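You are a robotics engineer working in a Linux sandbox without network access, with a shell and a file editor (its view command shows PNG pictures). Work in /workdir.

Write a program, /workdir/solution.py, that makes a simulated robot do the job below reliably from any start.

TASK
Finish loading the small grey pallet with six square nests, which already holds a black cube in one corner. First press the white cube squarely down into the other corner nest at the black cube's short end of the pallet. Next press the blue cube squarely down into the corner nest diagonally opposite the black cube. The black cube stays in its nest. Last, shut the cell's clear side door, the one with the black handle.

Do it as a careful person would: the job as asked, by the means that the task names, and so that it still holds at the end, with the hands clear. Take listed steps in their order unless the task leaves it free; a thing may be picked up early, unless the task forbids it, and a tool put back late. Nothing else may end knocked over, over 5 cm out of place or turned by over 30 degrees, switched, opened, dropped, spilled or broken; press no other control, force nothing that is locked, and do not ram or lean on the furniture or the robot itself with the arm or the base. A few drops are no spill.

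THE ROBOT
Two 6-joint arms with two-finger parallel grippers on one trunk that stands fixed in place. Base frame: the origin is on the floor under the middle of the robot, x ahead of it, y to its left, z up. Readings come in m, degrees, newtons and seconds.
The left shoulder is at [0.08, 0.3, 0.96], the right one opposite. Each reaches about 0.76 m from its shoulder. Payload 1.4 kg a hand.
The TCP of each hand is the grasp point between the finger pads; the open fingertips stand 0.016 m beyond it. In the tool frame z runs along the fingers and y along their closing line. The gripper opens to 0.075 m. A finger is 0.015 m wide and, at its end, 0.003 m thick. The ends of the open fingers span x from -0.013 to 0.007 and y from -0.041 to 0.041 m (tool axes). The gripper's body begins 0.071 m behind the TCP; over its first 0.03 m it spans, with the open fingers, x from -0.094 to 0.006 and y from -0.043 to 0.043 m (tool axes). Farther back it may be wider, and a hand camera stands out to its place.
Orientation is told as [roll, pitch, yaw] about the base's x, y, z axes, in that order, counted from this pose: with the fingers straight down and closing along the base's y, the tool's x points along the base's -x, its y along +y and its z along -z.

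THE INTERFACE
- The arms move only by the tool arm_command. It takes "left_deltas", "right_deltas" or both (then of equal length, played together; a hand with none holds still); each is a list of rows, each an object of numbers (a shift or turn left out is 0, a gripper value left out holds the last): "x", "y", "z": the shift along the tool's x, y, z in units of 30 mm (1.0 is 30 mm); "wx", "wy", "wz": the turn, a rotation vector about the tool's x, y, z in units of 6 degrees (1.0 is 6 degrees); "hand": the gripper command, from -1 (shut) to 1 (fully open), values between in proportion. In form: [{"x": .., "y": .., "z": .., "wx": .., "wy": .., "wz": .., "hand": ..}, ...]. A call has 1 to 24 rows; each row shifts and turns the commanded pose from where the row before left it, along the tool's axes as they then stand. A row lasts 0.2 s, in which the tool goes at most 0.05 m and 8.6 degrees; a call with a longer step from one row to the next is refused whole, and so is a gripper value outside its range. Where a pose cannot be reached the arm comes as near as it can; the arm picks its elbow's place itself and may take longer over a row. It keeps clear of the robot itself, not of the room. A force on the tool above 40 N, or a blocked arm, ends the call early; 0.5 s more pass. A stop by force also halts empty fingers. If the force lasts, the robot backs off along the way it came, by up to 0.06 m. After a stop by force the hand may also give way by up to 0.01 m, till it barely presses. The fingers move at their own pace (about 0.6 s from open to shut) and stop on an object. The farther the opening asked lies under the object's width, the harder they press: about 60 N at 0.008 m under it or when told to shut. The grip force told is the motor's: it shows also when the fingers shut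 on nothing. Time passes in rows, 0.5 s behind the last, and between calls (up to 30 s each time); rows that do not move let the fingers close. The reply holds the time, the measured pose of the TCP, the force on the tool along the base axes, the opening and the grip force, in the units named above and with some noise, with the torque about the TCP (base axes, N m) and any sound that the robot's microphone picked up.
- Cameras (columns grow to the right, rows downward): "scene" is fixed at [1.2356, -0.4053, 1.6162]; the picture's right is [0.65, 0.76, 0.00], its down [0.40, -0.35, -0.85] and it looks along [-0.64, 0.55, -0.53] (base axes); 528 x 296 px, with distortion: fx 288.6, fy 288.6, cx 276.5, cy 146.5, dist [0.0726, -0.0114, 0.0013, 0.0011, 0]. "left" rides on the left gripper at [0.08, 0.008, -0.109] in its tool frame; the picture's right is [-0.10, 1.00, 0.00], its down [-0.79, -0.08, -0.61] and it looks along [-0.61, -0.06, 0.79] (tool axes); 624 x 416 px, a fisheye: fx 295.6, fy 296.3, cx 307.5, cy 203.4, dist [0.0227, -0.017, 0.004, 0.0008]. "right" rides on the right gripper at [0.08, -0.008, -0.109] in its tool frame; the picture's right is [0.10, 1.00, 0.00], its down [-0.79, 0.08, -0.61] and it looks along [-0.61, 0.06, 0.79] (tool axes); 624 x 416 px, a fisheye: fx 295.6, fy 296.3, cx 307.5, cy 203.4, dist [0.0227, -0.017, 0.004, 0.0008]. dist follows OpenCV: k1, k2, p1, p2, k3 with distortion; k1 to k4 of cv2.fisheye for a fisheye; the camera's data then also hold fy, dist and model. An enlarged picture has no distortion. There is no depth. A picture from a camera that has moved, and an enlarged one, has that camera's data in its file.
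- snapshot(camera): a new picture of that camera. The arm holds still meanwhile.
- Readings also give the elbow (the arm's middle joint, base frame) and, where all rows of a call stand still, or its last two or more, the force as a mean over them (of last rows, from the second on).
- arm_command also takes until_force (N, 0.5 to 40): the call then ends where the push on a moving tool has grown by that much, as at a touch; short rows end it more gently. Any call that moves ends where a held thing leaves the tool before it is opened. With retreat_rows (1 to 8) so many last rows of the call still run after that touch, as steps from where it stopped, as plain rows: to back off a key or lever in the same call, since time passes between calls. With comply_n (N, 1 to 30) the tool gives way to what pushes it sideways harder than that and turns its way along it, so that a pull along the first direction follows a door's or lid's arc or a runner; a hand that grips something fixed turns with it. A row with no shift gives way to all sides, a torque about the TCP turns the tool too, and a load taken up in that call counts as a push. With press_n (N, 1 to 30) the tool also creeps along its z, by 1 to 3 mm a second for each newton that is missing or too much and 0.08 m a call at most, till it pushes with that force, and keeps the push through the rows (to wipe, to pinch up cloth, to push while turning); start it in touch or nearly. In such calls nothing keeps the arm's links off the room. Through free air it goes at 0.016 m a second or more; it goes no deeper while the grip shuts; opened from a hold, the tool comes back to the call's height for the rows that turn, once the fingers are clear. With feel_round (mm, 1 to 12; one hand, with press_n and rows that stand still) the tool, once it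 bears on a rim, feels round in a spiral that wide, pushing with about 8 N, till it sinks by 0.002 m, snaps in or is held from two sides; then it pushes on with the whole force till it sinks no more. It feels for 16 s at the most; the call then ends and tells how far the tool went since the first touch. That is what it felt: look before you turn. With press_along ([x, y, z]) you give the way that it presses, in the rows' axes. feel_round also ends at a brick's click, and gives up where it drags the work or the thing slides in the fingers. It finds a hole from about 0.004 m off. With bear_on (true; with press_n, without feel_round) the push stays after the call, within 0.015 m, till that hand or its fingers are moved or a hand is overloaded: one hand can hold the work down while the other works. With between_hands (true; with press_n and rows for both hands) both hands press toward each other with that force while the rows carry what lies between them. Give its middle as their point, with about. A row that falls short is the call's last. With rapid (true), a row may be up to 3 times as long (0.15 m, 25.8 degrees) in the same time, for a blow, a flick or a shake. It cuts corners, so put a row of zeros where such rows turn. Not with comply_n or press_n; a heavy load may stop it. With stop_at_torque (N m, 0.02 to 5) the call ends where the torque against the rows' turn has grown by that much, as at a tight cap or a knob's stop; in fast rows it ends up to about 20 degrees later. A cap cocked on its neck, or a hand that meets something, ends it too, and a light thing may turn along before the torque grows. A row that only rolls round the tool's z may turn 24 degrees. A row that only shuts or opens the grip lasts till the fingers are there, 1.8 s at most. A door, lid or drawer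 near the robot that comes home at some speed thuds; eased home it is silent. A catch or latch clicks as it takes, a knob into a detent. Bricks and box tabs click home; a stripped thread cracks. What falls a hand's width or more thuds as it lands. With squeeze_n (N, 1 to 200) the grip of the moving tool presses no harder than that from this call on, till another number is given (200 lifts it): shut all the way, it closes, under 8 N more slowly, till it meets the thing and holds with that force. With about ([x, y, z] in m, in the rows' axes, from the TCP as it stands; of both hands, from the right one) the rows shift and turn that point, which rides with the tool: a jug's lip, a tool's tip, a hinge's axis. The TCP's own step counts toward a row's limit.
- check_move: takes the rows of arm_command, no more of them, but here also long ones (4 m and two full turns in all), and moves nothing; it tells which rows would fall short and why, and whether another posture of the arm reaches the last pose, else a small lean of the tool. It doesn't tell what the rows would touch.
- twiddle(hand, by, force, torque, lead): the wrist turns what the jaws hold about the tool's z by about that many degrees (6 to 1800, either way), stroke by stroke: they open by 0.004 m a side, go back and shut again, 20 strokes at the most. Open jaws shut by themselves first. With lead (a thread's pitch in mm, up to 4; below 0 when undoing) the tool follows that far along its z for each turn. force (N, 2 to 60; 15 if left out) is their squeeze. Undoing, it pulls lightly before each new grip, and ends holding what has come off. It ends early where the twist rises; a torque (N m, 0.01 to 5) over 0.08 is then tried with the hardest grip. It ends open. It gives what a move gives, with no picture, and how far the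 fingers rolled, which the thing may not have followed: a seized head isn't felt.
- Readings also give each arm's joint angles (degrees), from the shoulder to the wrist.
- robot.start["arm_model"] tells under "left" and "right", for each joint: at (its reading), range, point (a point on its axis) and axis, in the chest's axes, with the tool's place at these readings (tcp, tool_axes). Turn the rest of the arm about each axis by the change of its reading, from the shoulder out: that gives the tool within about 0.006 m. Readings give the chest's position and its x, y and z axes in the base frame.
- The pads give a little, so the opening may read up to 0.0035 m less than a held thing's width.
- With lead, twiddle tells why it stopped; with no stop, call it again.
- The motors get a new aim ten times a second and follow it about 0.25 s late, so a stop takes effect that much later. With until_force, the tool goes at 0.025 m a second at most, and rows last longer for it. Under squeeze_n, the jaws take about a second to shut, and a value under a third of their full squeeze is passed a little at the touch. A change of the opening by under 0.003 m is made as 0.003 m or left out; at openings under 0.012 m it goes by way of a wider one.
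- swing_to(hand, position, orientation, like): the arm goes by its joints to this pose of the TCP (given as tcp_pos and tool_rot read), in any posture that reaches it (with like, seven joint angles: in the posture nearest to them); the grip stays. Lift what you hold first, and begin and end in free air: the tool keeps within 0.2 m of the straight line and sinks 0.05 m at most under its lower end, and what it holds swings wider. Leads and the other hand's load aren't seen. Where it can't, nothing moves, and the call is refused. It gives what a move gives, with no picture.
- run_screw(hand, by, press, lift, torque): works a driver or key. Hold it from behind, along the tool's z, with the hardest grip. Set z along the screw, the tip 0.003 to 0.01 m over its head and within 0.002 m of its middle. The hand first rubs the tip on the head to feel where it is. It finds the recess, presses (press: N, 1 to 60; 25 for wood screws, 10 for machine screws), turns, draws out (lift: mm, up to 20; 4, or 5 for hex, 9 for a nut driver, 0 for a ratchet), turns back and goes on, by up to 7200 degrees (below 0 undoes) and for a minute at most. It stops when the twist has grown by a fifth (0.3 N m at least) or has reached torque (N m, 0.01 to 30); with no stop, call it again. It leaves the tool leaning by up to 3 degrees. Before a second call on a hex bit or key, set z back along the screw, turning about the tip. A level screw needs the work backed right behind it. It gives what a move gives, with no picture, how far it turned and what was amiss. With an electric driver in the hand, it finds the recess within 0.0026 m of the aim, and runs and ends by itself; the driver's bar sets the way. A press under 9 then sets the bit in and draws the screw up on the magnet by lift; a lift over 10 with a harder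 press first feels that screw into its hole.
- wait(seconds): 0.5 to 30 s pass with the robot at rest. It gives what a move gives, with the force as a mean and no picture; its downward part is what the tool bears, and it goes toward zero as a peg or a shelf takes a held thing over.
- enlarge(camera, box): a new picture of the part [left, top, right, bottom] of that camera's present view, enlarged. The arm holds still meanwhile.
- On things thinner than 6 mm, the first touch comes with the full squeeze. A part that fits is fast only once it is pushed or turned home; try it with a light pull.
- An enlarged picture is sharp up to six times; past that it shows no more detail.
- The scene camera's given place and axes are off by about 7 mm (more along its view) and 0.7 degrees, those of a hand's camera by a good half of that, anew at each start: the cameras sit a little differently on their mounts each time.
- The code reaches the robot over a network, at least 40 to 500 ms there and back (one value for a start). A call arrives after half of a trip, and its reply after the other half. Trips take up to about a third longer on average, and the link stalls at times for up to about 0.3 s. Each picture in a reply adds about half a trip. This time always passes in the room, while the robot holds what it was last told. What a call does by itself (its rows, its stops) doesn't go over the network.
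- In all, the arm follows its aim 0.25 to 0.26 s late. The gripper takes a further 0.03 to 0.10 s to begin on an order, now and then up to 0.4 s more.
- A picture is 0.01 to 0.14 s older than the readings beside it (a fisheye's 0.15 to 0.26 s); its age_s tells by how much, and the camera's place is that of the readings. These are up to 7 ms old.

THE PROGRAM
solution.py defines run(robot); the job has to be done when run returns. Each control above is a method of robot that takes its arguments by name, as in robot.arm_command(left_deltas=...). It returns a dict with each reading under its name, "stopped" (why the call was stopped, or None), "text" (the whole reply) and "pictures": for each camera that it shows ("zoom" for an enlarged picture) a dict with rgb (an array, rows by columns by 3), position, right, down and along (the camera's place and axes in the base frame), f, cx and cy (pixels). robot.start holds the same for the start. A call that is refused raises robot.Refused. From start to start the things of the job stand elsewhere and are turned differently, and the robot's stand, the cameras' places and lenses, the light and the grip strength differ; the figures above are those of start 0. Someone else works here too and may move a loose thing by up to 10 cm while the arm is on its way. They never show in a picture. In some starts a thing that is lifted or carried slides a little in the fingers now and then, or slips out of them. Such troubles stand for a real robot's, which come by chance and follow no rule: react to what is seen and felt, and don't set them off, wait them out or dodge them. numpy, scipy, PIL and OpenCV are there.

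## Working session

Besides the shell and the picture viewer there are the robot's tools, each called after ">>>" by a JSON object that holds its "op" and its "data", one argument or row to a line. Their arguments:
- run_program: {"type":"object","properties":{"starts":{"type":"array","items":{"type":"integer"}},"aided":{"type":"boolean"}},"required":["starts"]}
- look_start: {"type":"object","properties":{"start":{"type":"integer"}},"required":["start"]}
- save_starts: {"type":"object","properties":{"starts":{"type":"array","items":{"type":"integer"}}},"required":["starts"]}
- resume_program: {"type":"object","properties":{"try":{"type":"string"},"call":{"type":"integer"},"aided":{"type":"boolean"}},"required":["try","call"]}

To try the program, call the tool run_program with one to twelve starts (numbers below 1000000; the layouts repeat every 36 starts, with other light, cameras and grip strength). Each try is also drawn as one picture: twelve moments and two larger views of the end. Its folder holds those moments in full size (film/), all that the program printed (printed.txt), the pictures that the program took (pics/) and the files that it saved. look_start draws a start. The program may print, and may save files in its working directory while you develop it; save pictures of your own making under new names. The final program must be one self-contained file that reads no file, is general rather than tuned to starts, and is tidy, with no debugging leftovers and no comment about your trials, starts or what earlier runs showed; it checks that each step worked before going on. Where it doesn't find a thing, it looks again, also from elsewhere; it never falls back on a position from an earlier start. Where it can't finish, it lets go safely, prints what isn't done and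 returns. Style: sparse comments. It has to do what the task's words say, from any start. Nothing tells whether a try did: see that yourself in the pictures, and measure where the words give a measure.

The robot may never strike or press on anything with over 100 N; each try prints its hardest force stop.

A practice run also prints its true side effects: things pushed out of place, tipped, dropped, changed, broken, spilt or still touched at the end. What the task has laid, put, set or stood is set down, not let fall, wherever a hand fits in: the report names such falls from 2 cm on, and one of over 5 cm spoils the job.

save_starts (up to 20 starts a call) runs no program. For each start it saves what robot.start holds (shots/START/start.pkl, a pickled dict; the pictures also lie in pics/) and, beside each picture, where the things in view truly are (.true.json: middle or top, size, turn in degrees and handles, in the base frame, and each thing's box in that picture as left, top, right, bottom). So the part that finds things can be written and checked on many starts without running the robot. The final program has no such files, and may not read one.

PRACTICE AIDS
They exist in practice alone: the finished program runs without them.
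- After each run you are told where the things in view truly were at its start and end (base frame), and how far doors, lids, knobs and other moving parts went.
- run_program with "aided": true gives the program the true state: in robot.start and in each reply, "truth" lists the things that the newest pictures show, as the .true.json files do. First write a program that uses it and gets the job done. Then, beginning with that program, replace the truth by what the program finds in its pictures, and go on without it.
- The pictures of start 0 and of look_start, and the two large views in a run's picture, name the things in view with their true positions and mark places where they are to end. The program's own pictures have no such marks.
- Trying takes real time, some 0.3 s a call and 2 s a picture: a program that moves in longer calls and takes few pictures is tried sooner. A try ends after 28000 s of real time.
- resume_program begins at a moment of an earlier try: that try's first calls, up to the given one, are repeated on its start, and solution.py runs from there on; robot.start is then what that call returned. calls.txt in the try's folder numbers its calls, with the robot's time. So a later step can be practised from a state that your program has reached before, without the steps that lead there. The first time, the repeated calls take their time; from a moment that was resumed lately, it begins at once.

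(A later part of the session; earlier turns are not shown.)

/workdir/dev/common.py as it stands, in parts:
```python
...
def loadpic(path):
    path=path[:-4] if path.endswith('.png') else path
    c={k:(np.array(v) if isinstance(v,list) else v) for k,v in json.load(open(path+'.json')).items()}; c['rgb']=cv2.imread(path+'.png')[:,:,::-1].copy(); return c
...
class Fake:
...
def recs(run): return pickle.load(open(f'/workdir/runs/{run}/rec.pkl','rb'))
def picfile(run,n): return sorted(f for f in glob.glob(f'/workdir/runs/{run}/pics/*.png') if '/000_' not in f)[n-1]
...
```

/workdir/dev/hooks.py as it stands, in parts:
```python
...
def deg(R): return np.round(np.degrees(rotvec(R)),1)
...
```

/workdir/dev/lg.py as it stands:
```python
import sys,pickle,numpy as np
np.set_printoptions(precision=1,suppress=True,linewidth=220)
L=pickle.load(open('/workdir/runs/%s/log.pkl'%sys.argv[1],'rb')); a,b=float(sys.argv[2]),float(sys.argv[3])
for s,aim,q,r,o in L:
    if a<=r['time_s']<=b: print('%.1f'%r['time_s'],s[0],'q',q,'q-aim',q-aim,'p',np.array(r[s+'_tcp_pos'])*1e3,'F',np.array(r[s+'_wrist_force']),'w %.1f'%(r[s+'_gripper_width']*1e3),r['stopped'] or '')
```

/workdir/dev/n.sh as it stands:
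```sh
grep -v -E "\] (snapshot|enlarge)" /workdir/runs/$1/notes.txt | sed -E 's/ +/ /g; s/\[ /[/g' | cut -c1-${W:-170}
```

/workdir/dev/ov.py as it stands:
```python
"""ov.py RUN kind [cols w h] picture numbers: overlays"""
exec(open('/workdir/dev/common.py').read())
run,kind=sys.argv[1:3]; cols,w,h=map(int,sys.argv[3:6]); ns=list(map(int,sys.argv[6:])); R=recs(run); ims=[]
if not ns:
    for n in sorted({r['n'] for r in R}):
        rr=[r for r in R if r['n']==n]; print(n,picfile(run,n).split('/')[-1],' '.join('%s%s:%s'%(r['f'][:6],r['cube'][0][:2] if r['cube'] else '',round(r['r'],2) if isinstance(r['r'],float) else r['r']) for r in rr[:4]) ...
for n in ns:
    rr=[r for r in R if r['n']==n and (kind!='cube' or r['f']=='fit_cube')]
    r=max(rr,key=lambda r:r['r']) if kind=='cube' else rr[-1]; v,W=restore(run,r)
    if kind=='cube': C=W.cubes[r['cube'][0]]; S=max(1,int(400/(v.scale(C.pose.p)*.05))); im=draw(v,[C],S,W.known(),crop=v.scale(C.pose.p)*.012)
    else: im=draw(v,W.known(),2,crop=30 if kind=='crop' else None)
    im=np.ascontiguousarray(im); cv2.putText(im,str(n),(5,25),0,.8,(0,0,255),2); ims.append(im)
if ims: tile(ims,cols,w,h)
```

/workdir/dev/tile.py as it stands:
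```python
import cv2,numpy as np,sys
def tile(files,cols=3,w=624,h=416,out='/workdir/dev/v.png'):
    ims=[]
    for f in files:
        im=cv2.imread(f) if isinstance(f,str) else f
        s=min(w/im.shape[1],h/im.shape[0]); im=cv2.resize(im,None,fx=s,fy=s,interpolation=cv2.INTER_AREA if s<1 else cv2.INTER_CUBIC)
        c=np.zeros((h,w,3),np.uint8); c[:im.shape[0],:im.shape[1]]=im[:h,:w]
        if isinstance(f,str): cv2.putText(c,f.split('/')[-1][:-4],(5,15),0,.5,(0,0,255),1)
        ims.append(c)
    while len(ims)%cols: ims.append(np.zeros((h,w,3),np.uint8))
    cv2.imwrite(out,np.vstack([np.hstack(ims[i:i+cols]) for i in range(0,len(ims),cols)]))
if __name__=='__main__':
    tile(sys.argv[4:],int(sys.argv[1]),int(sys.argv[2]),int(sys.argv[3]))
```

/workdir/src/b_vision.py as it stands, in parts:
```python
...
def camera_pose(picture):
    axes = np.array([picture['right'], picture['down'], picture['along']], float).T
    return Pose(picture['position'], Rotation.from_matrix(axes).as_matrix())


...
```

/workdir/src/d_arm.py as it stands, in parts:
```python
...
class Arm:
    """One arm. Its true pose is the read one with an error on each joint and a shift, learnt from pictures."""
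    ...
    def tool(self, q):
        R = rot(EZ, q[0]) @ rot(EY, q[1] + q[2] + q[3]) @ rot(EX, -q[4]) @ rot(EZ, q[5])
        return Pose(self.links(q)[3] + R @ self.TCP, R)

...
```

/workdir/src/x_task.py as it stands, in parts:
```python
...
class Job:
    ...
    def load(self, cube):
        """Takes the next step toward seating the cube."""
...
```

>>> {"op": "run_program", "data": {
  "starts": [1,25,8,28,9,22]
}}

```text
start 1: the program ran to its end; ended at 223 s after 144 calls; force stops 0; side effects: none; picture: runs/022_start1/film.png
truly, at the start (base frame, m): cube middle [0.635, -0.115, 0.892], turned -8.0 degrees; pallet front left nest top [0.637, -0.228, 0.885], turned -45.0 degrees; cube middle [0.736, -0.347, 0.892], turned 132.0 degrees; pallet front right nest top [0.697, -0.288, 0.885], turned -45.0 degrees; clear guard door middle [0.868, 0.269, 1.258], turned to 12.0 degrees (shut 0.0, open 95.0); cube middle [0.667, -0.199, 0.897], turned -45.0 degrees; cube pallet middle [0.682, -0.243, 0.886], turned -45.0 degrees; pen drawer middle [0.769, -0.318, 0.64], slid to 0.0 (shut 0.0, open 0.4)
truly, at the end (base frame, m): cube middle [0.622, -0.218, 0.897], turned 31.0 degrees; pallet front left nest top [0.622, -0.219, 0.885], turned -57.0 degrees; cube middle [0.736, -0.347, 0.892], turned 132.0 degrees; pallet front right nest top [0.668, -0.289, 0.885], turned -57.0 degrees; clear guard door middle [0.868, 0.269, 1.258], turned to 12.0 degrees (shut 0.0, open 95.0); cube pallet middle [0.662, -0.242, 0.886], turned -57.0 degrees; cube middle [0.657, -0.196, 0.897], turned -57.0 degrees
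truly, parts that move: clear guard door turns from 0 (shut) to 95 (open) degrees: 12 at the start, 12 to 12 on the way, 12 at the end; pen drawer slides from 0 (shut) to 400 (open) mm: 0 at the start, 0 to 0 on the way, 0 at the end; wavy front clamp lever turns from 0 (shut) to 90 (open) degrees: -0 at the start, -0 to -0 on the way, -0 at the end; wavy rear clamp lever turns from 0 (shut) to 90 (open) degrees: -0 at the start, -0 to -0 on the way, -0 at the end; spiral front clamp lever turns from 0 (shut) to 90 (open) degrees: -0 at the start, -0 to -0 on the way, -0 at the end; spiral rear clamp lever turns from 0 (shut) to 90 (open) degrees: -0 at the start, -0 to -0 on the way, -0 at the end; cube drawer slides from 0 (shut) to 400 (open) mm: 0 at the start, 0 to 0 on the way, 0 at the end
Setback: a place is out of reach
Setback: the blue cube is not where it was
Setback: the blue cube is not where it was
Setback: the right arm was stopped: stopped in row 15 (right hand): the arm was blocked; the commanded pose is now the measured one
Setback: there is no way to take the blue cube
Setback: the blue cube is not where it was
Setback: the blue cube is not where it was
Setback: the blue cube is not where it was
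Not done: the blue cube is not seen in its nest; the door is not shut

start 25: the program ran to its end; ended at 162 s after 95 calls; force stops 0; side effects: none; picture: runs/022_start25/film.png
truly, at the start (base frame, m): cube middle [0.602, -0.013, 0.892], turned 42.0 degrees; pallet front left nest top [0.676, -0.085, 0.885], turned -45.0 degrees; cube middle [0.765, -0.27, 0.892], turned 95.0 degrees; pallet front right nest top [0.735, -0.144, 0.885], turned -45.0 degrees; clear guard door middle [0.868, 0.41, 1.258], turned to 12.0 degrees (shut 0.0, open 95.0); cube pallet middle [0.721, -0.1, 0.886], turned -45.0 degrees; cube middle [0.706, -0.055, 0.897], turned -45.0 degrees
truly, at the end (base frame, m): cube middle [0.663, -0.08, 0.897], turned 32.0 degrees; pallet front left nest top [0.663, -0.08, 0.885], turned -57.0 degrees; cube middle [0.71, -0.151, 0.897], turned 123.0 degrees; pallet front right nest top [0.709, -0.151, 0.885], turned -57.0 degrees; clear guard door middle [0.919, 0.347, 1.258], turned to -0.0 degrees (shut 0.0, open 95.0)
truly, parts that move: clear guard door turns from 0 (shut) to 95 (open) degrees: 12 at the start, -0 to 12 on the way, -0 at the end; wavy front clamp lever turns from 0 (shut) to 90 (open) degrees: -0 at the start, -0 to -0 on the way, -0 at the end; wavy rear clamp lever turns from 0 (shut) to 90 (open) degrees: -0 at the start, -0 to -0 on the way, -0 at the end; spiral front clamp lever turns from 0 (shut) to 90 (open) degrees: -0 at the start, -0 to -0 on the way, -0 at the end; spiral rear clamp lever turns from 0 (shut) to 90 (open) degrees: -0 at the start, -0 to -0 on the way, -0 at the end; pen drawer slides from 0 (shut) to 400 (open) mm: 0 at the start, 0 to 0 on the way, 0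 at the end
Done.

start 8: the program ran to its end; ended at 267 s after 153 calls; force stops 0; side effects: none; picture: runs/022_start8/film.png
truly, at the start (base frame, m): cube middle [0.658, 0.073, 0.892], turned 152.0 degrees; pallet front left nest top [0.608, -0.058, 0.885], turned -45.0 degrees; cube middle [0.75, -0.249, 0.892], turned 103.0 degrees; pallet front right nest top [0.668, -0.117, 0.885], turned -45.0 degrees; clear guard door middle [0.833, 0.446, 1.258], turned to 12.0 degrees (shut 0.0, open 95.0); cube pallet middle [0.653, -0.073, 0.886], turned -45.0 degrees; cube middle [0.638, -0.028, 0.897], turned -45.0 degrees; pen drawer middle [0.733, -0.141, 0.64], slid to 0.0 (shut 0.0, open 0.4)
truly, at the end (base frame, m): cube middle [0.662, 0.071, 0.892], turned 151.0 degrees; pallet front left nest top [0.608, -0.058, 0.885], turned -45.0 degrees; cube middle [0.75, -0.249, 0.892], turned 103.0 degrees; pallet front right nest top [0.668, -0.117, 0.885], turned -45.0 degrees; clear guard door middle [0.833, 0.446, 1.258], turned to 12.0 degrees (shut 0.0, open 95.0)
truly, parts that move: clear guard door turns from 0 (shut) to 95 (open) degrees: 12 at the start, 12 to 12 on the way, 12 at the end; pen drawer slides from 0 (shut) to 400 (open) mm: 0 at the start, 0 to 0 on the way, 0 at the end; wavy front clamp lever turns from 0 (shut) to 90 (open) degrees: -0 at the start, -0 to -0 on the way, -0 at the end; wavy rear clamp lever turns from 0 (shut) to 90 (open) degrees: -0 at the start, -0 to -0 on the way, -0 at the end; spiral front clamp lever turns from 0 (shut) to 90 (open) degrees: -0 at the start, -0 to -0 on the way, -0 at the end; spiral rear clamp lever turns from 0 (shut) to 90 (open) degrees: -0 at the start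, -0 to -0 on the way, -0 at the end
Setback: there is no way to take the white cube
Setback: the white cube is not where it was
Setback: the white cube is not where it was
Setback: there is no way to take the white cube
Setback: the white cube is not where it was
Setback: the hand does not get to the white cube
Setback: the white cube is not where it was
Setback: the hand does not get to the white cube
Not done: the white cube is not seen in its nest; the blue cube is not seen in its nest; the door is not shut

start 28: the program ran to its end; ended at 51 s after 26 calls; force stops 0; side effects: none; picture: runs/022_start28/film.png
truly, at the start (base frame, m): cube middle [0.612, 0.051, 0.892], turned 98.0 degrees; pallet front left nest top [0.557, -0.078, 0.885], turned -45.0 degrees; cube middle [0.66, -0.192, 0.892], turned 150.0 degrees; pallet front right nest top [0.617, -0.137, 0.885], turned -45.0 degrees; clear guard door middle [0.797, 0.41, 1.258], turned to 12.0 degrees (shut 0.0, open 95.0); cube pallet middle [0.602, -0.093, 0.886], turned -45.0 degrees; cube middle [0.587, -0.048, 0.897], turned -45.0 degrees; pen middle [0.569, -0.074, 0.615], turned -49.0 degrees; pen drawer middle [0.698, -0.177, 0.64], slid to 0.0 (shut 0.0, open 0.4); sticky notes middle [0.735, -0.24, 0.614], turned -40.0 degrees
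truly, at the end (base frame, m): cube middle [0.612, 0.051, 0.892], turned 98.0 degrees; pallet front left nest top [0.557, -0.078, 0.885], turned -45.0 degrees; cube middle [0.66, -0.192, 0.892], turned 150.0 degrees; pallet front right nest top [0.617, -0.137, 0.885], turned -45.0 degrees; clear guard door middle [0.797, 0.41, 1.258], turned to 12.0 degrees (shut 0.0, open 95.0); cube pallet middle [0.602, -0.093, 0.886], turned -45.0 degrees
truly, parts that move: clear guard door turns from 0 (shut) to 95 (open) degrees: 12 at the start, 12 to 12 on the way, 12 at the end; pen drawer slides from 0 (shut) to 400 (open) mm: 0 at the start, 0 to 0 on the way, 0 at the end; wavy front clamp lever turns from 0 (shut) to 90 (open) degrees: -0 at the start, -0 to -0 on the way, -0 at the end; wavy rear clamp lever turns from 0 (shut) to 90 (open) degrees: -0 at the start, -0 to -0 on the way, -0 at the end; spiral front clamp lever turns from 0 (shut) to 90 (open) degrees: -0 at the start, -0 to -0 on the way, -0 at the end; spiral rear clamp lever turns from 0 (shut) to 90 (open) degrees: -0 at the start, -0 to -0 on the way, -0 at the end
The left fingers are hard to see; the camera is taken to sit as told.
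Setback: there is no way to take the white cube
Setback: there is no way to take the white cube
Setback: there is no way to take the white cube
Setback: there is no way to take the white cube
Setback: there is no way to take the white cube
Setback: there is no way to take the white cube
Setback: there is no way to take the white cube
Setback: there is no way to take the white cube
Not done: the white cube is not seen in its nest; the blue cube is not seen in its nest; the door is not shut

start 9: the program ran to its end; ended at 223 s after 125 calls; force stops 0; side effects: none; picture: runs/022_start9/film.png
truly, at the start (base frame, m): cube middle [0.628, -0.028, 0.892], turned -2.0 degrees; pallet front left nest top [0.646, -0.115, 0.885], turned -45.0 degrees; cube middle [0.75, -0.313, 0.892], turned -33.0 degrees; pallet front right nest top [0.706, -0.174, 0.885], turned -45.0 degrees; clear guard door middle [0.833, 0.375, 1.258], turned to 12.0 degrees (shut 0.0, open 95.0); cube pallet middle [0.691, -0.129, 0.886], turned -45.0 degrees; cube middle [0.676, -0.085, 0.897], turned -45.0 degrees; pen drawer middle [0.733, -0.212, 0.64], slid to 0.0 (shut 0.0, open 0.4)
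truly, at the end (base frame, m): cube middle [0.641, -0.106, 0.897], turned 31.0 degrees; pallet front left nest top [0.64, -0.106, 0.885], turned -57.0 degrees; cube middle [0.687, -0.176, 0.897], turned 33.0 degrees; pallet front right nest top [0.686, -0.176, 0.885], turned -57.0 degrees; clear guard door middle [0.883, 0.312, 1.258], turned to -0.0 degrees (shut 0.0, open 95.0)
truly, parts that move: clear guard door turns from 0 (shut) to 95 (open) degrees: 12 at the start, -0 to 12 on the way, -0 at the end; pen drawer slides from 0 (shut) to 400 (open) mm: 0 at the start, 0 to 0 on the way, 0 at the end; wavy front clamp lever turns from 0 (shut) to 90 (open) degrees: -0 at the start, -0 to -0 on the way, -0 at the end; wavy rear clamp lever turns from 0 (shut) to 90 (open) degrees: -0 at the start, -0 to -0 on the way, -0 at the end; spiral front clamp lever turns from 0 (shut) to 90 (open) degrees: -0 at the start, -0 to -0 on the way, -0 at the end; spiral rear clamp lever turns from 0 (shut) to 90 (open) degrees: -0 at the start, -0 to -0 on the way, -0 at the end; main switch turns from 0 (shut) to 90 (open) degrees: 90 at the start, 90 to 90 on the way, 90 at the end; cube drawer slides from 0 (shut) to 400 (open) mm: 0 at the start, 0 to 0 on the way, 0 at the end
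Setback: the blue cube sits askew in the fingers
Done.

start 22: the program ran to its end; ended at 146 s after 93 calls; force stops 0; side effects: none; picture: runs/022_start22/film.png
truly, at the start (base frame, m): cube middle [0.542, 0.098, 0.892], turned -128.0 degrees; pallet front left nest top [0.616, -0.004, 0.885], turned -45.0 degrees; cube middle [0.74, -0.197, 0.892], turned -18.0 degrees; pallet front right nest top [0.675, -0.063, 0.885], turned -45.0 degrees; clear guard door middle [0.797, 0.481, 1.258], turned to 12.0 degrees (shut 0.0, open 95.0); cube pallet middle [0.66, -0.018, 0.886], turned -45.0 degrees; cube middle [0.646, 0.026, 0.897], turned -45.0 degrees; pen middle [0.569, -0.003, 0.615], turned -49.0 degrees; pen drawer middle [0.698, -0.106, 0.64], slid to 0.0 (shut 0.0, open 0.4)
truly, at the end (base frame, m): cube middle [0.619, -0.003, 0.897], turned -135.0 degrees; pallet front left nest top [0.617, -0.003, 0.885], turned -45.0 degrees; cube middle [0.678, -0.062, 0.897], turned 46.0 degrees; pallet front right nest top [0.677, -0.062, 0.885], turned -45.0 degrees; clear guard door middle [0.848, 0.418, 1.258], turned to -0.0 degrees (shut 0.0, open 95.0)
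truly, parts that move: clear guard door turns from 0 (shut) to 95 (open) degrees: 12 at the start, -0 to 12 on the way, -0 at the end; pen drawer slides from 0 (shut) to 400 (open) mm: 0 at the start, 0 to 0 on the way, 0 at the end; wavy front clamp lever turns from 0 (shut) to 90 (open) degrees: -0 at the start, -0 to -0 on the way, -0 at the end; wavy rear clamp lever turns from 0 (shut) to 90 (open) degrees: -0 at the start, -0 to -0 on the way, -0 at the end; spiral front clamp lever turns from 0 (shut) to 90 (open) degrees: -0 at the start, -0 to -0 on the way, -0 at the end; spiral rear clamp lever turns from 0 (shut) to 90 (open) degrees: -0 at the start, -0 to -0 on the way, -0 at the end
Done.
```

```bash
cd /workdir && python3 dev/s.py 022
```

```text
022_start1 locks 43 [0.07, 0.12, 0.19, 0.38] 
  white[right,3.5,53,7,12,50] 2/13 1/2 2/-1 e71.0 w24.0 | b b 6.2/27 b 1.6/9 b 0.7/14 b 2.1/7 b 1.9/14 b 3.0/13 b 2.2/11 b 0.7/10 b 1.2/7 b 1.9/11 b 0.8/14 b 1.1/3 DRAW follow(0.89,2.3,-0.5,-0.3,2.048) b 1.5/3 e80.0 S[1.4,-0.9,0.2]
  blue[right,0.5,57,3,35,55,right,1.8,57,3,35,55] follow(0.32,-0.6,-0.7,-0.3,0.043)
  !!a place is out of reach 
  blue[right,1.0,57,7,35,55]
  blue[right,0.3,57,3,35,55,right,1.7,57,3,35,55]
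  !!the blue cube is not where it was  follow(0.20,2.,-5.1,0.1,1.441)
  blue[right,0.4,57,3,35,55,right,1.9,57,3,35,55] follow(0.24,-0.3,-1.3,1.1,1.313)
  !!the blue cube is not where it was 
  !!the right arm was stopped: stopped in row 15 (right hand): the arm was blocked; th 
  blue[right,0.4,57,3,35,55,right,1.9,57,3,35,55] follow(0.47,1.4,-2.2,2.2,0.199)
  blue[None]
  !!there is no way to take the blue cube 
  blue[right,-0.2,57,-1,35,55,right,1.2,57,-1,35,55]
  blue[None,right,0.3,57,-5,35,55] follow(0.14,5.8,3.7,0.4,3.300)
  !!the blue cube is not where it was 
  blue[right,-0.2,57,-1,35,55,right,1.1,57,-1,35,55] follow(0.31,-5.6,-3.1,-0.1,-2.19) follow(0.06,2.2,0.3,0.3,0.186)
  !!the blue cube is not where it was 
  blue[right,0.4,57,3,35,55,right,1.7,57,3,35,55] follow(0.24,4.1,0.3,0.1,3.404)
  !!the blue cube is not where it was 
022_start22 locks 18 [0.73, 0.84, 0.86, 0.86] 
  white[right,3.8,51,7,0,46] 2/14 2/2 e66.0 w23.9 | b b 1.6/27 b 2.7/9 b 0.5/12 b 0.6/3 e61.0 S[-0.4,-1.3,0.3]
  blue[right,1.8,57,7,12,50] 4/11 1/16 2/3 2/-1 e42.0 w23.9 | b b 5.3/24 b 0.9/15 b 0.4/11 b 0.8/4 e54.0 S[-0.4,-0.8,0.6] door(0.76,12.05)<click> push-0.5/7.4 door(0.76,0.368)
022_start25 locks 24 [0.66, 0.73, 0.74, 0.75] 
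  white[right,3.3,55,7,0,46] 2/16 1/1 e80.0 w24.1 | b b 3.1/25 b 5.0/9 b 0.7/7 b 1.3/0 DRAW follow(0.93,2.6,-1.9,-0.2,1.807) b 1.4/4 e68.0 S[0.6,-0.7,0.2]
  blue[right,1.7,57,-1,0,46] 7/12 3/17 1/19 1/2 e40.0 w24.1 | b b 3.6/24 b 0.3/15 b 0.6/3 e62.0 S[-0.2,-0.6,-0.1] door(0.90,12.04)<click> push-0.5/6.2 door(0.76,0.573)
022_start28 locks 8 [0.87, 0.9, 0.94, 0.95] calibrate left 0.5875 [-2.3 -1.8 4.5]calibrate left 0.5375 [-2.3 -1.8 4.5]
  white[None]
  !!there is no way to take the white cube 
  white[None]
  !!there is no way to take the white cube 
  white[None]
  !!there is no way to take the white cube 
  white[None]
  !!there is no way to take the white cube 
  white[None]
  !!there is no way to take the white cube 
  white[None,right,0.6,51,-5,-35,45]
  white[None]
  !!there is no way to take the white cube 
  white[None]
  !!there is no way to take the white cube 
  white[None]
  !!there is no way to take the white cube 
022_start8 locks 8 [0.9, 0.91, 0.92, 0.92] 
  white[right,0.6,57,-1,-12,50,right,2.2,57,-1,-12,50]
  white[None,right,1.9,57,-5,-12,50]
  white[None]
  !!there is no way to take the white cube 
  white[right,0.1,57,-1,-24,53,right,1.8,57,-1,-24,53]
  white[None,right,1.2,57,-5,-24,43]
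  !!the white cube is not where it was 
  white[right,-0.2,57,-1,-24,43,right,1.5,57,-5,-24,53] 3/16 3/18
  white[None,right,1.1,57,-5,-24,43]
  !!the white cube is not where it was 
  white[None,right,1.5,57,-5,-24,53] 8/32 8/12
  white[None]
  !!there is no way to take the white cube 
  white[right,-0.3,57,-1,-24,43,right,1.5,57,-5,-24,53]
  white[None,right,1.1,57,-5,-24,43]
  !!the white cube is not where it was 
  white[None,right,1.5,57,-5,-24,53]
  !!the hand does not get to the white cube 
  white[right,-0.8,57,-1,-24,38,right,1.5,57,-5,-24,53]
  white[None,right,1.0,57,-5,-24,43]
  !!the white cube is not where it was 
  white[None,right,1.3,57,-5,-24,53] 6/14 7/26 8/25 7/27 6/25 7/22 7/22 6/20 6/18 7/20 7/20 6/21 7/24 6/21
  !!the hand does not get to the white cube 
022_start9 locks 20 [0.36, 0.37, 0.71, 0.79] 
  white[right,3.5,57,7,0,46] 2/16 follow(0.37,1.5,-1.5,-0.,0.338) 2/-2 e64.0 w24.0 | follow(0.34,0.2,-1.4,-0.4,0.294) b b 2.0/27 b 0.7/11 b 0.5/2 DRAW follow(0.77,3.2,0.3,0.8,1.640) b 1.0/3 e80.0 S[0.3,-1.1,0.3]
  blue[right,1.4,57,7,24,53] 5/14 1/19 2/8 2/-1 e40.0 w31.1 |
  !!the blue cube sits askew in the fingers 
  blue[right,3.2,55,7,12,50] 5/19 3/17 2/17 2/2 e56.0 w24.0 | b b 2.9/24 b 1.1/12 b 0.5/11 b 0.5/2 e59.0 S[-0.5,-1.2,0.3] door(0.74,11.40)<click> push-1.5/7.4 door(0.84,-0.03)
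```

```bash
cd /workdir && dev/n.sh 022_start1 | grep -E "bores" | head -5; dev/n.sh 022_start1 | awk '/== plan blue/{f=1} f' | grep -v -E "^ (fit (white|blue) 0\.[0-3]|colour)" | head -60; python3 dev/ov.py 022_start1 full 3 420 280 | tail -32 | cut -c1-100
```

```text
 bores 0.00 [0. 0. 0.]
 bores 0.00 [0. 0. 0.]
 bores 0.00 [0. 0. 0.]
 bores 0.00 [0. 0. 0.]
 bores 0.00 [0. 0. 0.]
== plan blue [('right', 0.5, 57, 3, 35, 55), ('right', 1.8, 57, 3, 35, 55)]
route 14.6 (0.048, 0, 0)
 lock 0.96 d [-1.8 3.6 -1.3] [0.2 0. 0.5] spread 4.0 0.6
 fit blue 0.90 [0.7 -4.1 -0.4] [0. 0. 1.1]
take miss [-31.9 14.9 40.6] room 3.4 [-0.3 0.7 -0.7] trim [-0.1 -0.04 -0.16 0.17 0.05 -0.16] e 49.0
 lock 0.38 d [-1.5 -0.8 3.2] [0.2 0.1 0. ] spread 2.7 0.4
follow pallet 0.32 [-0.6 -0.7 -0.3] 0.0439
search pallet [0.15 0.21 0.27 0.14 0.19 0.17 0.14 0.21] [647.7 -267.7 879.8] 33.2653
 fit blue 0.85 [4.3 3.7 -5.6] [0. 0.1 0.9]
take miss [-5.1 -2.9 36.3] room 3.4 [-0.2 -1. -0.6] trim [-0.11 0.9 -0.9 0.73 -0.12 -0.01] e 27.0
TROUBLE a place is out of reach
route 32.6 (0.048, 0, 0)
 lock 0.95 d [4.3 -3.4 -1.2] [-0.1 0. -0.4] spread 4.8 0.7
cell [0.99 0.26 0.73 0.53 0.13] [641.5 -58.8 880. ] -44.6639
 fit white 0.77 [-0. -0.1 0. ] [0. 0. -0.]
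 fit blue 0.90 [1.1 -0.3 -0.6] [0. -0. 2.2]
 fit blue 0.46 [-0. -0.5 1.5] [-1.6 -2.1 1.9]
 fit blue 0.50 [-0. -0.2 1.6] [-1.5 -2.4 1.3]
 fit blue 0.54 [-0.2 -0.5 0.9] [-1.4 -1.7 1.3]
 fit blue 0.55 [0.1 -1.1 0.7] [-1.4 -2. 0.9]
 fit black 0.85 [-0.1 0.2 0. ] [0. 0. -0.1]
== plan blue [('right', 1.0, 57, 7, 35, 55), None]
route 29.7 (0.048, 0, 0)
 lock 0.96 d [-2.3 4.3 -4. ] [0.1 -0.1 0.5] spread 4.8 0.6
 fit blue 0.90 [0.7 -0.2 -0.5] [0. -0. 0.8]
== plan blue [('right', 0.3, 57, 3, 35, 55), ('right', 1.7, 57, 3, 35, 55)]
route 31.6 (0.048, 0, 0)
 lock 0.96 d [-0.1 0.1 -0.2] [0. 0. 0.] spread 2.3 0.4
 fit blue 0.87 [0.3 0.2 -0.6] [0.1 0. 0.4]
take miss [-29. 9.3 42.2] room 3.4 [0.1 0.4 -0.4] trim [-0.11 0.9 -0.9 0.73 -0.12 -0.01] e 47.0
 fit blue 0.41 [0.4 0.3 -1.2] [0.4 1.2 -0.4]
 fit blue 0.42 [-0. 0.3 0.3] [-1.5 -0.8 -0.1]
TROUBLE the blue cube is not where it was
route 32.3 (0.048, 0, 0)
 lock 0.38 d [-3.8 -1.8 -16.1] [0.1 1.4 0. ] spread 4.4 0.6
follow pallet 0.20 [2. -5.1 0.1] 1.4414
search pallet [0.17 0.17 0.18 0.18 0.15 0.16 0.17 0.18] [753.5 -299.5 880. ] 120.5008
search pallet [0.16 0.12 0.12 0.19 0.15 0.08 0.18 0.17] [630.5 -39. 879.6] 45.3436
search pallet [0.19 0.12 0.14 0.16 0.11 0.15 0.14 0.1 ] [909.1 115.7 880. ] 37.1188
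search pallet [0.15 0.13 0.12 0.12 0.14 0.12 0.18 0.17] [631.8 -38.3 879.9] 39.2023
search pallet [0.14 0.11 0.12 0.11 0.15 0.12 0.14 0.1 ] [550.8 -203. 880.4] 95.0045
search pallet [0.19 0.26 0.18 0.17 0.16 0.14 0.16 0.16] [861.6 -129.7 880.3] 89.1405
route 104.2 (0.048, 0, 0)
 lock 0.96 d [2.1 -2.1 2.2] [-0.2 -0.1 -0.2] spread 4.7 0.7
cell [0.9 0.91 0.54 0.49 0.46] [641.3 -59.6 880. ] -44.3794
 fit white 0.88 [0. -0. 0.] [0. 0. -0.1]
 fit blue 0.90 [0.7 0.1 -0.5] [0. -0. 1.4]
 fit blue 0.59 [2. 0.5 0.4] [-0.7 -4.2 1.4]
 fit blue 0.54 [0.2 0.1 1.3] [-1.2 -2.8 0.6]
 fit blue 0.58 [2.1 0.3 0.2] [-0.2 -4.8 0.8]
 fit blue 0.64 [0.3 -0.5 1.3] [-1.3 -2.7 0.9]
 fit black 0.89 [-0.1 -0. 0. ] [0. 0. -0.1]
== plan blue [('right', 0.4, 57, 3, 35, 55), ('right', 1.9, 57, 3, 35, 55)]
route 31.6 (0.048, 0, 0)
 lock 0.94 d [-1.3 2.3 -1.8] [0.1 0.1 0.3] spread 5.2 0.7
 fit blue 0.91 [1.2 -0.5 -0.5] [0. 0. 1.8]
take miss [-31.2 10.6 39.4] room 3.4 [0. 0.5 -1.5] trim [-0.12 0.9 0.49 0.89 -0.07 -0.21] e 49.0
 lock 0.48 d [-2.5 0.6 -4.8] [0.1 -0.1 -0. ] spread 2.9 0.4
follow pallet 0.24 [-0.3 -1.3 1.1] 1.3135
search pallet [0.23 0.08 0.07 0.1 0.14 0.09 0.12 0.12] [755.4 -364.2 880.9] 166.2396
36 071_right.png lock:True
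37 072_zoom.png fit_cuwh:0.7 fit_cuwh:0.7 fit_cuwh:0.7 fit_cuwh:0.55
38 081_right.png lock:True fit_cuwh:0.88
39 082_zoom.png fit_cuwh:0.86
40 086_right.png lock:True fit_cubl:0.9
41 088_right.png lock:False fit_cubl:0.85
42 089_zoom.png fit_cubl:0.0
43 093_right.png lock:True find_c:None fit_cuwh:0.77 fit_cubl:0.0
44 097_right.png lock:True fit_cubl:0.9
45 099_right.png lock:True fit_cubl:0.87
46 101_right.png lock:None fit_cubl:0.0 fit_cubl:0.0 fit_cubl:0.0
47 105_right.png lock:False
54 113_right.png lock:True find_c:None fit_cuwh:0.88 fit_cubl:0.0
55 117_right.png lock:True fit_cubl:0.91
56 120_right.png lock:False fit_cubl:0.0 fit_cubl:0.0 fit_cubl:0.0
57 127_right.png lock:True find_c:None fit_cuwh:0.79 fit_cubl:0.0
58 131_right.png lock:True fit_cubl:0.87
59 133_right.png lock:False fit_cubl:0.76
60 134_zoom.png fit_cubl:0.67
61 139_right.png lock:True find_c:None fit_cuwh:0.77 fit_cubl:0.0
62 142_right.png lock:True fit_cubl:0.91
63 145_right.png lock:True fit_cubl:0.91
64 146_zoom.png fit_cubl:0.84
65 148_right.png lock:False fit_cubl:0.0 fit_cubl:0.63 fit_cubl:0.6
66 151_right.png lock:True find_c:None fit_cuwh:0.8 fit_cubl:0.0
67 155_right.png lock:True fit_cubl:0.91
68 157_right.png lock:False fit_cubl:0.91
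69 158_zoom.png fit_cubl:0.0
70 161_right.png lock:False fit_cubl:0.0 fit_cubl:0.0 fit_cubl:0.0
71 164_right.png lock:True find_c:None fit_cuwh:0.77 fit_cubl:0.0
72 168_right.png lock:True fit_cubl:0.9
73 170_right.png lock:False fit_cubl:0.0 fit_cubl:0.0 fit_cubl:0.0
```

```bash
cd /workdir && python3 dev/ov.py 022_start1 full 3 500 333 40 41 46 56 59 65; python3 dev/lg.py 022_start1 90 150
```

```text
91.6 r q [  2.9  40.8  79.3  15.3  22.4 -12.8] q-aim [ 0.1 -3.  -1.8 -2.6  1.3  0.1] p [ 623.  -217.8  893.2] F [-5.2 -0.9  7.2] w 24.0 
94.4 r q [  2.8  41.   78.8  15.7  22.7 -12.7] q-aim [-0.   0.1 -0.4  0.4  0.4  0. ] p [ 623.8 -217.   895. ] F [-3.3 -0.8 -1.2] w 24.0 
95.4 r q [  2.9  40.9  79.   15.1  22.6 -12.7] q-aim [ 0.   0.1 -0.2 -0.1  0.3  0.1] p [ 624.5 -216.6  895.1] F [ 2.7 -0.3 -0.1] w 35.0 
98.0 r q [  2.6  34.7  79.8  20.7  22.7 -12.9] q-aim [ 0.2  1.4 -1.2  0.3 -0.3  0.2] p [ 607.3 -220.   935.6] F [ 4.  -0.3 -0.3] w 35.0 
100.0 r q [  2.6  34.4  80.2  20.5  22.7 -12.9] q-aim [ 0.2  1.1 -0.8  0.1 -0.3  0.2] p [ 606.2 -220.3  935.5] F [ 5.1  0.  -0.8] w 55.1 
103.0 r q [ -0.9  55.   48.5  25.  -10.8  12.5] q-aim [ 0.3 -0.7  0.5  0.3 -0.  -0.5] p [ 708.7 -331.7  930.5] F [-8.2 -0.5 -0.6] w 55.1 
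106.8 r q [-2.4 68.4 25.9 31.8 -8.6 11.2] q-aim [-0.1 -1.2  1.2 -0.6 -0.2 -0.3] p [ 741.2 -345.5  922.9] F [ 7.6 -0.9  1.3] w 55.1 
110.9 r q [ 3.8 34.  50.1 69.6  4.9 -2.4] q-aim [-0.   1.1  0.9 -0.5 -0.4  0.6] p [ 530.1 -256.9 1029.2] F [-3.4 -0.7 -4.5] w 55.1 
111.9 r q [ 3.8 34.  49.8 69.5  4.8 -2.4] q-aim [-0.   1.   0.6 -0.6 -0.4  0.5] p [ 531.2 -256.9 1031. ] F [-3.3 -0.4 -3.8] w 75.0 
114.5 r q [ 3.7 33.8 50.  69.4  5.1 -2.4] q-aim [-0.1  0.9  0.8 -0.7 -0.2  0.6] p [ 531.1 -256.4 1031.4] F [-0.8 -0.6 -1.9] w 55.1 
117.5 r q [ -1.1  55.7  46.9  24.8 -10.4  12.3] q-aim [ 0.5 -1.1  0.4  0.4 -0.2 -0.1] p [ 713.7 -333.8  934.3] F [-2.   0.5  0.7] w 55.1 
119.5 r q [-1.6 55.8 46.6 25.7 -9.4 12. ] q-aim [ 0.5  0.   0.4  0.1 -0.5  0.5] p [ 711.9 -336.7  932.5] F [-1.7  0.1 -1.8] w 55.1 
123.2 r q [-2.5 69.5 23.1 32.2 -8.6 11.4] q-aim [-0.1 -0.9 -1.1 -0.7 -0.3  0. ] p [ 745.6 -346.3  929.4] F [1.1 0.  1.5] w 55.1 
126.8 r q [ 3.9 33.  50.7 70.1  4.6 -2.2] q-aim [ 0.1  0.2  2.6 -1.1 -0.6  0.7] p [ 525.2 -257.  1032.8] F [-2.7 -1.5 -3.6] w 55.1 
127.9 r q [ 3.9 32.9 51.  70.   4.9 -2.5] q-aim [ 0.1  0.1  2.8 -1.2 -0.2  0.4] p [ 524.7 -256.2 1032.6] F [-3.   0.3 -4.5] w 75.0 
133.2 r q [  0.7  31.2  44.1  72.4  18.4 -17.7] q-aim [ 0.6  0.5  0.5 -0.3 -0.4  0.8] p [ 528.5 -254.5 1083.6] F [-0.3  0.6 -1.8] w 75.0 
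136.1 r q [  0.7  31.3  43.7  72.7  18.5 -18.1] q-aim [ 0.6  0.5  0.1 -0.  -0.4  0.4] p [ 528.3 -255.  1084.9] F [-1.5  0.3 -1.4] w 55.1 
139.4 r q [ -1.2  54.9  49.   24.4 -11.   12.9] q-aim [ 0.2 -1.1  0.7 -0.1  0.3 -0.3] p [ 708.7 -336.   929.1] F [-3.3  0.3  0.1] w 55.1 
143.9 r q [-2.4 72.6 23.8 33.5 -8.8 11.1] q-aim [-0.1  0.8 -2.3  0.7 -0.2 -0.2] p [ 736.8 -346.   884.4] F [5.  0.3 0.7] w 55.1 
146.8 r q [-2.4 73.1 17.4 38.5 -8.9 11.1] q-aim [-0.   3.5 -6.1  2.9  0.   0. ] p [ 735.8 -345.9  910.2] F [ 3.7 -1.1 -0.9] w 55.1 
```

View /workdir/dev/v.png

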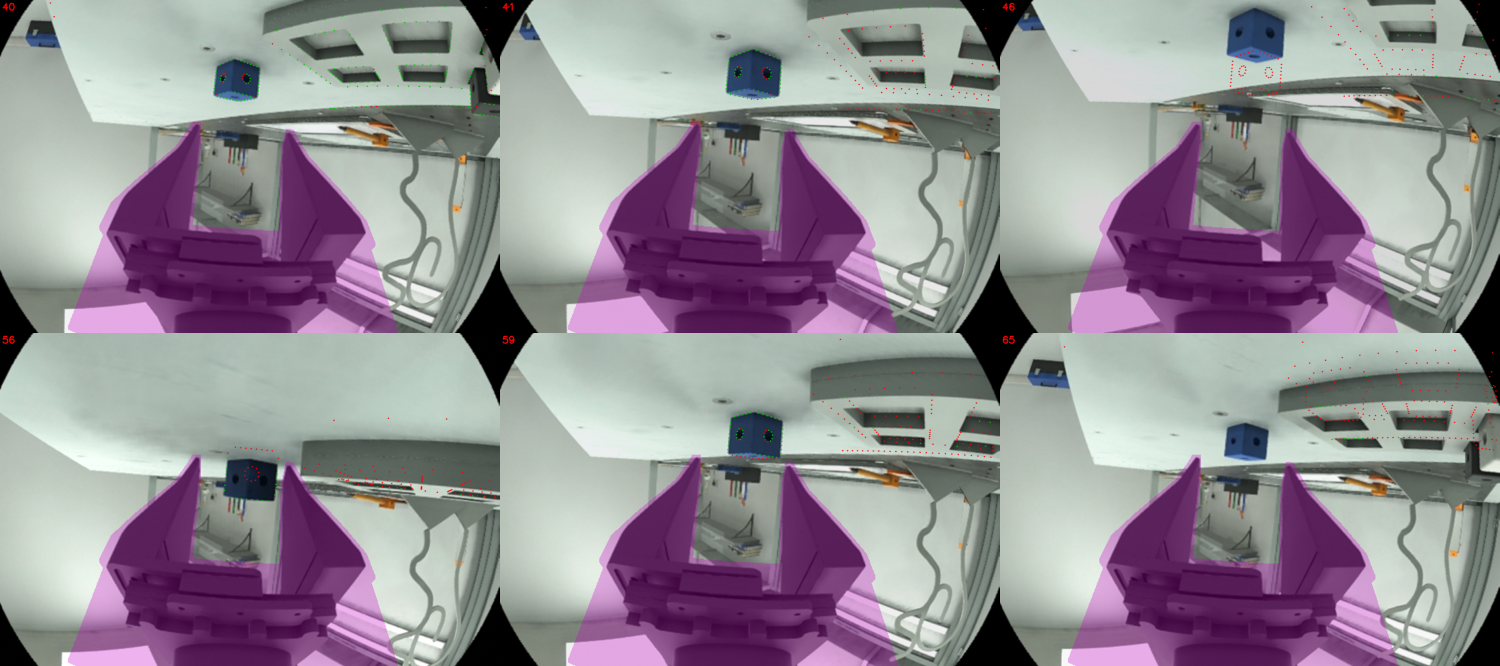

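```bash
cd /workdir && python3 - <<'E'
exec(open('/workdir/dev/common.py').read())
np.set_printoptions(precision=1,suppress=True,linewidth=220)
L=pickle.load(open('/workdir/runs/022_start1/log.pkl','rb'))
A=Arm(Fake(1),'right')
for s,aim,q,r,o in L:
    if 98<=r['time_s']<=190 and q[2]<50: print('%.1f'%r['time_s'],q,np.array(r['right_joint angles']),'aim',aim,A.tool(aim).p*1e3,np.array(r['right_tcp_pos'])*1e3,np.array(r['right_elbow'])*1e3)
m=Fake(1).start['arm_model']['right']; print(m)
R=recs('022_start1')
for r in R:
    if r['f']=='lock' and 38<=r['n']<=47:
        p=loadpic(picfile('022_start1',r['n'])); print(r['n'],r['r'],'read cam',p['position']*1e3,'pred',r['vp0'][0]*1e3,'after',r['vp'][0]*1e3,deg(r['vp'][1]@camera_pose(p).R.T),p.get('age_s'))
E
```

```text
103.0 [ -0.9  55.   48.5  25.  -10.8  12.5] [ -0.9  55.    0.   48.4  25.  100.7  12.5] aim [ -1.2  55.7  48.   24.6 -10.7  13. ] [ 710.8 -335.1  927.1] [ 708.7 -331.7  930.5] [ 295.9 -304.1 1110.8]
106.8 [-2.4 68.4 25.9 31.8 -8.6 11.2] [-2.5 68.5  0.  25.5 32.  98.5 11.2] aim [-2.4 69.6 24.7 32.4 -8.4 11.5] [ 741.5 -343.8  916. ] [ 741.2 -345.5  922.9] [ 325.1 -310.9 1057.1]
111.9 [ 3.8 34.  49.8 69.5  4.8 -2.4] [ 3.8 33.9  0.  49.9 69.5 85.1 -2.4] aim [ 3.8 32.9 49.2 70.1  5.3 -3. ] [ 528.8 -256.1 1042. ] [ 531.2 -256.9 1031. ] [ 226.9 -289.  1179. ]
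114.5 [ 3.7 33.8 50.  69.4  5.1 -2.4] [ 3.7 33.9  0.  49.9 69.4 84.9 -2.4] aim [ 3.8 32.9 49.2 70.1  5.3 -3. ] [ 528.8 -256.1 1042. ] [ 531.1 -256.4 1031.4] [ 226.9 -289.  1179. ]
117.5 [ -1.1  55.7  46.9  24.8 -10.4  12.3] [ -1.2  55.7   0.   46.9  24.8 100.3  12.3] aim [ -1.7  56.8  46.5  24.4 -10.2  12.4] [ 715.4 -339.5  926. ] [ 713.7 -333.8  934.3] [ 297.8 -304.8 1108.9]
119.5 [-1.6 55.8 46.6 25.7 -9.4 12. ] [-1.6 55.7  0.  46.8 25.5 99.4 12. ] aim [-2.1 55.8 46.1 25.5 -9.  11.5] [ 713.3 -341.7  935.9] [ 711.9 -336.7  932.5] [ 298.  -307.  1109.2]
123.2 [-2.5 69.5 23.1 32.2 -8.6 11.4] [-2.5 69.6  0.  22.9 32.3 98.6 11.4] aim [-2.4 70.3 24.2 32.9 -8.3 11.4] [ 740.6 -344.3  909.4] [ 745.6 -346.3  929.4] [ 326.8 -312.  1051.9]
133.2 [  0.7  31.2  44.1  72.4  18.4 -17.7] [  0.7  31.2   0.   44.3  72.3  71.6 -17.7] aim [  0.1  30.7  43.6  72.8  18.8 -18.5] [ 527.6 -258.8 1090. ] [ 528.5 -254.5 1083.6] [ 217.  -297.8 1185.9]
136.1 [  0.7  31.3  43.7  72.7  18.5 -18.1] [  0.7  31.2   0.   43.8  72.7  71.6 -18.1] aim [  0.1  30.7  43.6  72.8  18.8 -18.5] [ 527.6 -258.8 1090. ] [ 528.3 -255.  1084.9] [ 217.  -297.8 1185.9]
139.4 [ -1.2  54.9  49.   24.4 -11.   12.9] [ -1.2  55.    0.   48.8  24.5 101.   13. ] aim [ -1.5  56.   48.3  24.5 -11.3  13.2] [ 709.8 -339.6  922.3] [ 708.7 -336.   929.1] [ 296.2 -304.9 1110.9]
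143.9 [-2.4 72.6 23.8 33.5 -8.8 11.1] [-2.5 72.5  0.  24.1 33.3 98.8 11.1] aim [-2.4 71.8 26.1 32.8 -8.5 11.4] [ 734.  -344.2  879.1] [ 736.8 -346.   884.4] [ 332.  -312.2 1038.9]
146.8 [-2.4 73.1 17.4 38.5 -8.9 11.1] [-2.4 72.8  0.  18.  38.1 98.9 11.1] aim [-2.4 69.6 23.5 35.6 -9.  11.1] [ 734.  -345.8  915. ] [ 735.8 -345.9  910.2] [ 332.  -311.1 1037.9]
153.0 [ 3.7 33.8 47.7 71.   4.8 -2.4] [ 3.6 33.7  0.  48.  70.8 85.2 -2.5] aim [ 3.6 33.2 48.1 70.9  4.9 -2.8] [ 529.1 -258.8 1044.7] [ 530.3 -258.2 1041.1] [ 226. -289. 1180.]
154.0 [ 3.7 33.7 48.1 70.6  4.8 -2.6] [ 3.7 33.5  0.  48.4 70.4 85.2 -2.6] aim [ 3.6 33.2 48.1 70.9  4.9 -2.8] [ 529.1 -258.8 1044.7] [ 530.7 -258.1 1041. ] [ 226. -289. 1180.]
156.9 [ 3.7 33.6 47.8 71.2  4.7 -2.5] [ 3.7 33.7  0.  47.7 71.3 85.3 -2.6] aim [ 3.6 33.2 48.1 70.9  4.9 -2.8] [ 529.1 -258.8 1044.7] [ 528.9 -258.4 1042. ] [ 226. -289. 1180.]
159.9 [ -1.3  55.7  47.8  25.1 -10.7  12.4] [ -1.3  55.6   0.   47.9  25.  100.6  12.3] aim [ -1.6  56.   48.2  24.3 -10.8  12.7] [ 710.5 -340.   922.2] [ 709.9 -336.2  927.6] [ 298.  -304.8 1108.7]
164.4 [-2.6 69.5 25.8 31.6 -8.6 11.3] [-2.6 69.5  0.  25.9 31.5 98.5 11.3] aim [-2.4 70.3 25.9 32.1 -8.5 11.5] [ 738.9 -344.5  900.1] [ 741.1 -347.3  910.9] [ 327.  -312.2 1053.1]
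167.9 [-2.7 65.7 26.  33.2 -8.6 11.3] [-2.7 65.6  0.  26.3 33.  98.5 11.3] aim [-2.5 67.1 24.3 34.3 -8.7 11.3] [ 737.5 -346.9  941.4] [ 737.5 -348.6  947.9] [ 320.  -311.9 1069.2]
171.1 [ 3.5 33.7 47.5 72.4  5.1 -2.7] [ 3.5 33.7  0.  47.5 72.5 85.  -2.8] aim [ 3.9 32.4 48.6 71.2  5.2 -2.8] [ 524.9 -255.7 1047.9] [ 524.8 -259.4 1042.1] [ 225.9 -290.1 1180. ]
172.1 [ 3.6 33.6 47.7 72.3  4.9 -2.7] [ 3.6 33.5  0.  47.9 72.2 85.  -2.8] aim [ 3.9 32.4 48.6 71.2  5.2 -2.8] [ 524.9 -255.7 1047.9] [ 524.8 -258.6 1041.6] [ 225.9 -290.1 1180. ]
175.1 [ 3.6 33.6 47.4 72.2  5.  -2.8] [ 3.6 33.5  0.  47.5 72.2 85.  -2.8] aim [ 3.9 32.4 48.6 71.2  5.2 -2.8] [ 524.9 -255.7 1047.9] [ 525.7 -258.5 1043.5] [ 224.9 -290.  1180.2]
178.1 [-1.5 54.3 48.6 24.5 -9.8 12. ] [-1.5 54.3  0.  48.6 24.4 99.8 12. ] aim [ -1.5  55.   49.3  23.9 -10.5  12.4] [ 709.2 -337.7  927.2] [ 710.  -336.7  937.8] [ 294.1 -306.  1114.1]
181.8 [-2.4 64.  33.9 27.8 -8.9 11.6] [-2.4 63.8  0.  34.3 27.5 98.9 11.6] aim [-2.2 65.5 32.3 29.2 -8.8 11.7] [ 735.4 -342.8  916.2] [ 736.5 -345.3  926.5] [ 317.  -310.9 1076.9]
187.9 [ 4.1 35.4 44.8 71.8  5.  -2.1] [ 4.1 35.4  0.  44.8 71.8 85.  -2.1] aim [ 4.2 34.1 45.  72.3  5.1 -2.6] [ 531.2 -252.9 1052.1] [ 535.7 -252.9 1043.7] [ 232.  -288.  1175.1]
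188.9 [ 4.1 35.3 44.8 72.   5.1 -2.2] [ 4.1 35.3  0.  44.8 72.  85.  -2.2] aim [ 4.2 34.1 45.  72.3  5.1 -2.6] [ 531.2 -252.9 1052.1] [ 534.6 -252.9 1043.7] [ 232.  -288.  1175.1]
{'at': [0.33, 26.87, 0.0, 93.38, 60.47, 90.39, -0.26], 'range': [[-148.0, 173.0], [-88.0, 118.0], [0.0, 0.0], [2.0, 175.0], [-88.0, 88.0], [2.0, 178.0], [-118.0, 118.0]], 'point': [[0.06, -0.3, -0.0409], [0.08, -0.2999, 0.0], [0.08, -0.2999, 0.0], [0.1993, -0.2992, 0.2355], [0.4412, -0.2978, 0.1639], [0.4798, -0.2976, 0.0894], [0.4398, -0.2981, 0.0546]], 'axis': [[0.0, 0.0, 1.0], [-0.0057, 1.0, 0.0], [0.0, 0.0, 0.0], [-0.0057, 1.0, 0.0], [-0.0057, 1.0, 0.0], [-0.9999, -0.0057, 0.0126], [-0.0125, -0.0069, -0.9999]], 'slides': [False, False, False, False, False, False, False], 'tcp': [0.3942, -0.2994, -0.0758], 'tool_axes': [[-0.9999, -0.0102, 0.0126], [-0.0103, 0.9999, -0.0068], [-0.0125, -0.0069, -0.9999]]}
38 True read cam [ 492.2 -291.2  945.7] pred [ 485.1 -290.5  954.6] after [ 484.5 -291.   954.7] [-3.7 -6.7  4. ] 0.224
40 True read cam [ 576.7 -299.6  933. ] pred [ 560.6 -301.4  943.7] after [ 558.6 -298.9  942.5] [-4.6 -2.9  4.2] 0.238
41 False read cam [ 607.8 -315.8  918.8] pred [ 589.4 -315.3  928.7] after [ 589.4 -315.3  928.7] [-4.8 -3.   4.1] 0.223
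43 True read cam [ 412.9 -284.9 1091.5] pred [ 397.8 -284.1 1098.8] after [ 401.9 -286.6 1097.7] [-2.4 -4.8  5.5] 0.247
44 True read cam [ 581.4 -302.2  934.7] pred [ 566.2 -304.7  948.1] after [ 563.7 -301.6  944. ] [-4.7 -3.   4.2] 0.218
45 True read cam [ 579.4 -306.4  934.5] pred [ 561.9 -306.   943.6] after [ 561.7 -305.9  943.5] [-4.6 -3.   4.3] 0.241
46 None read cam [ 613.6 -315.9  924.3] pred [ 595.5 -315.3  934. ] after [ 595.5 -315.3  934. ] [-4.9 -3.   4.1] 0.22
47 False read cam [ 407.3 -285.1 1094.3] pred [ 394.5 -284.5 1096.5] after [ 394.5 -284.5 1096.5] [-2.1 -4.8  6. ] 0.238
```

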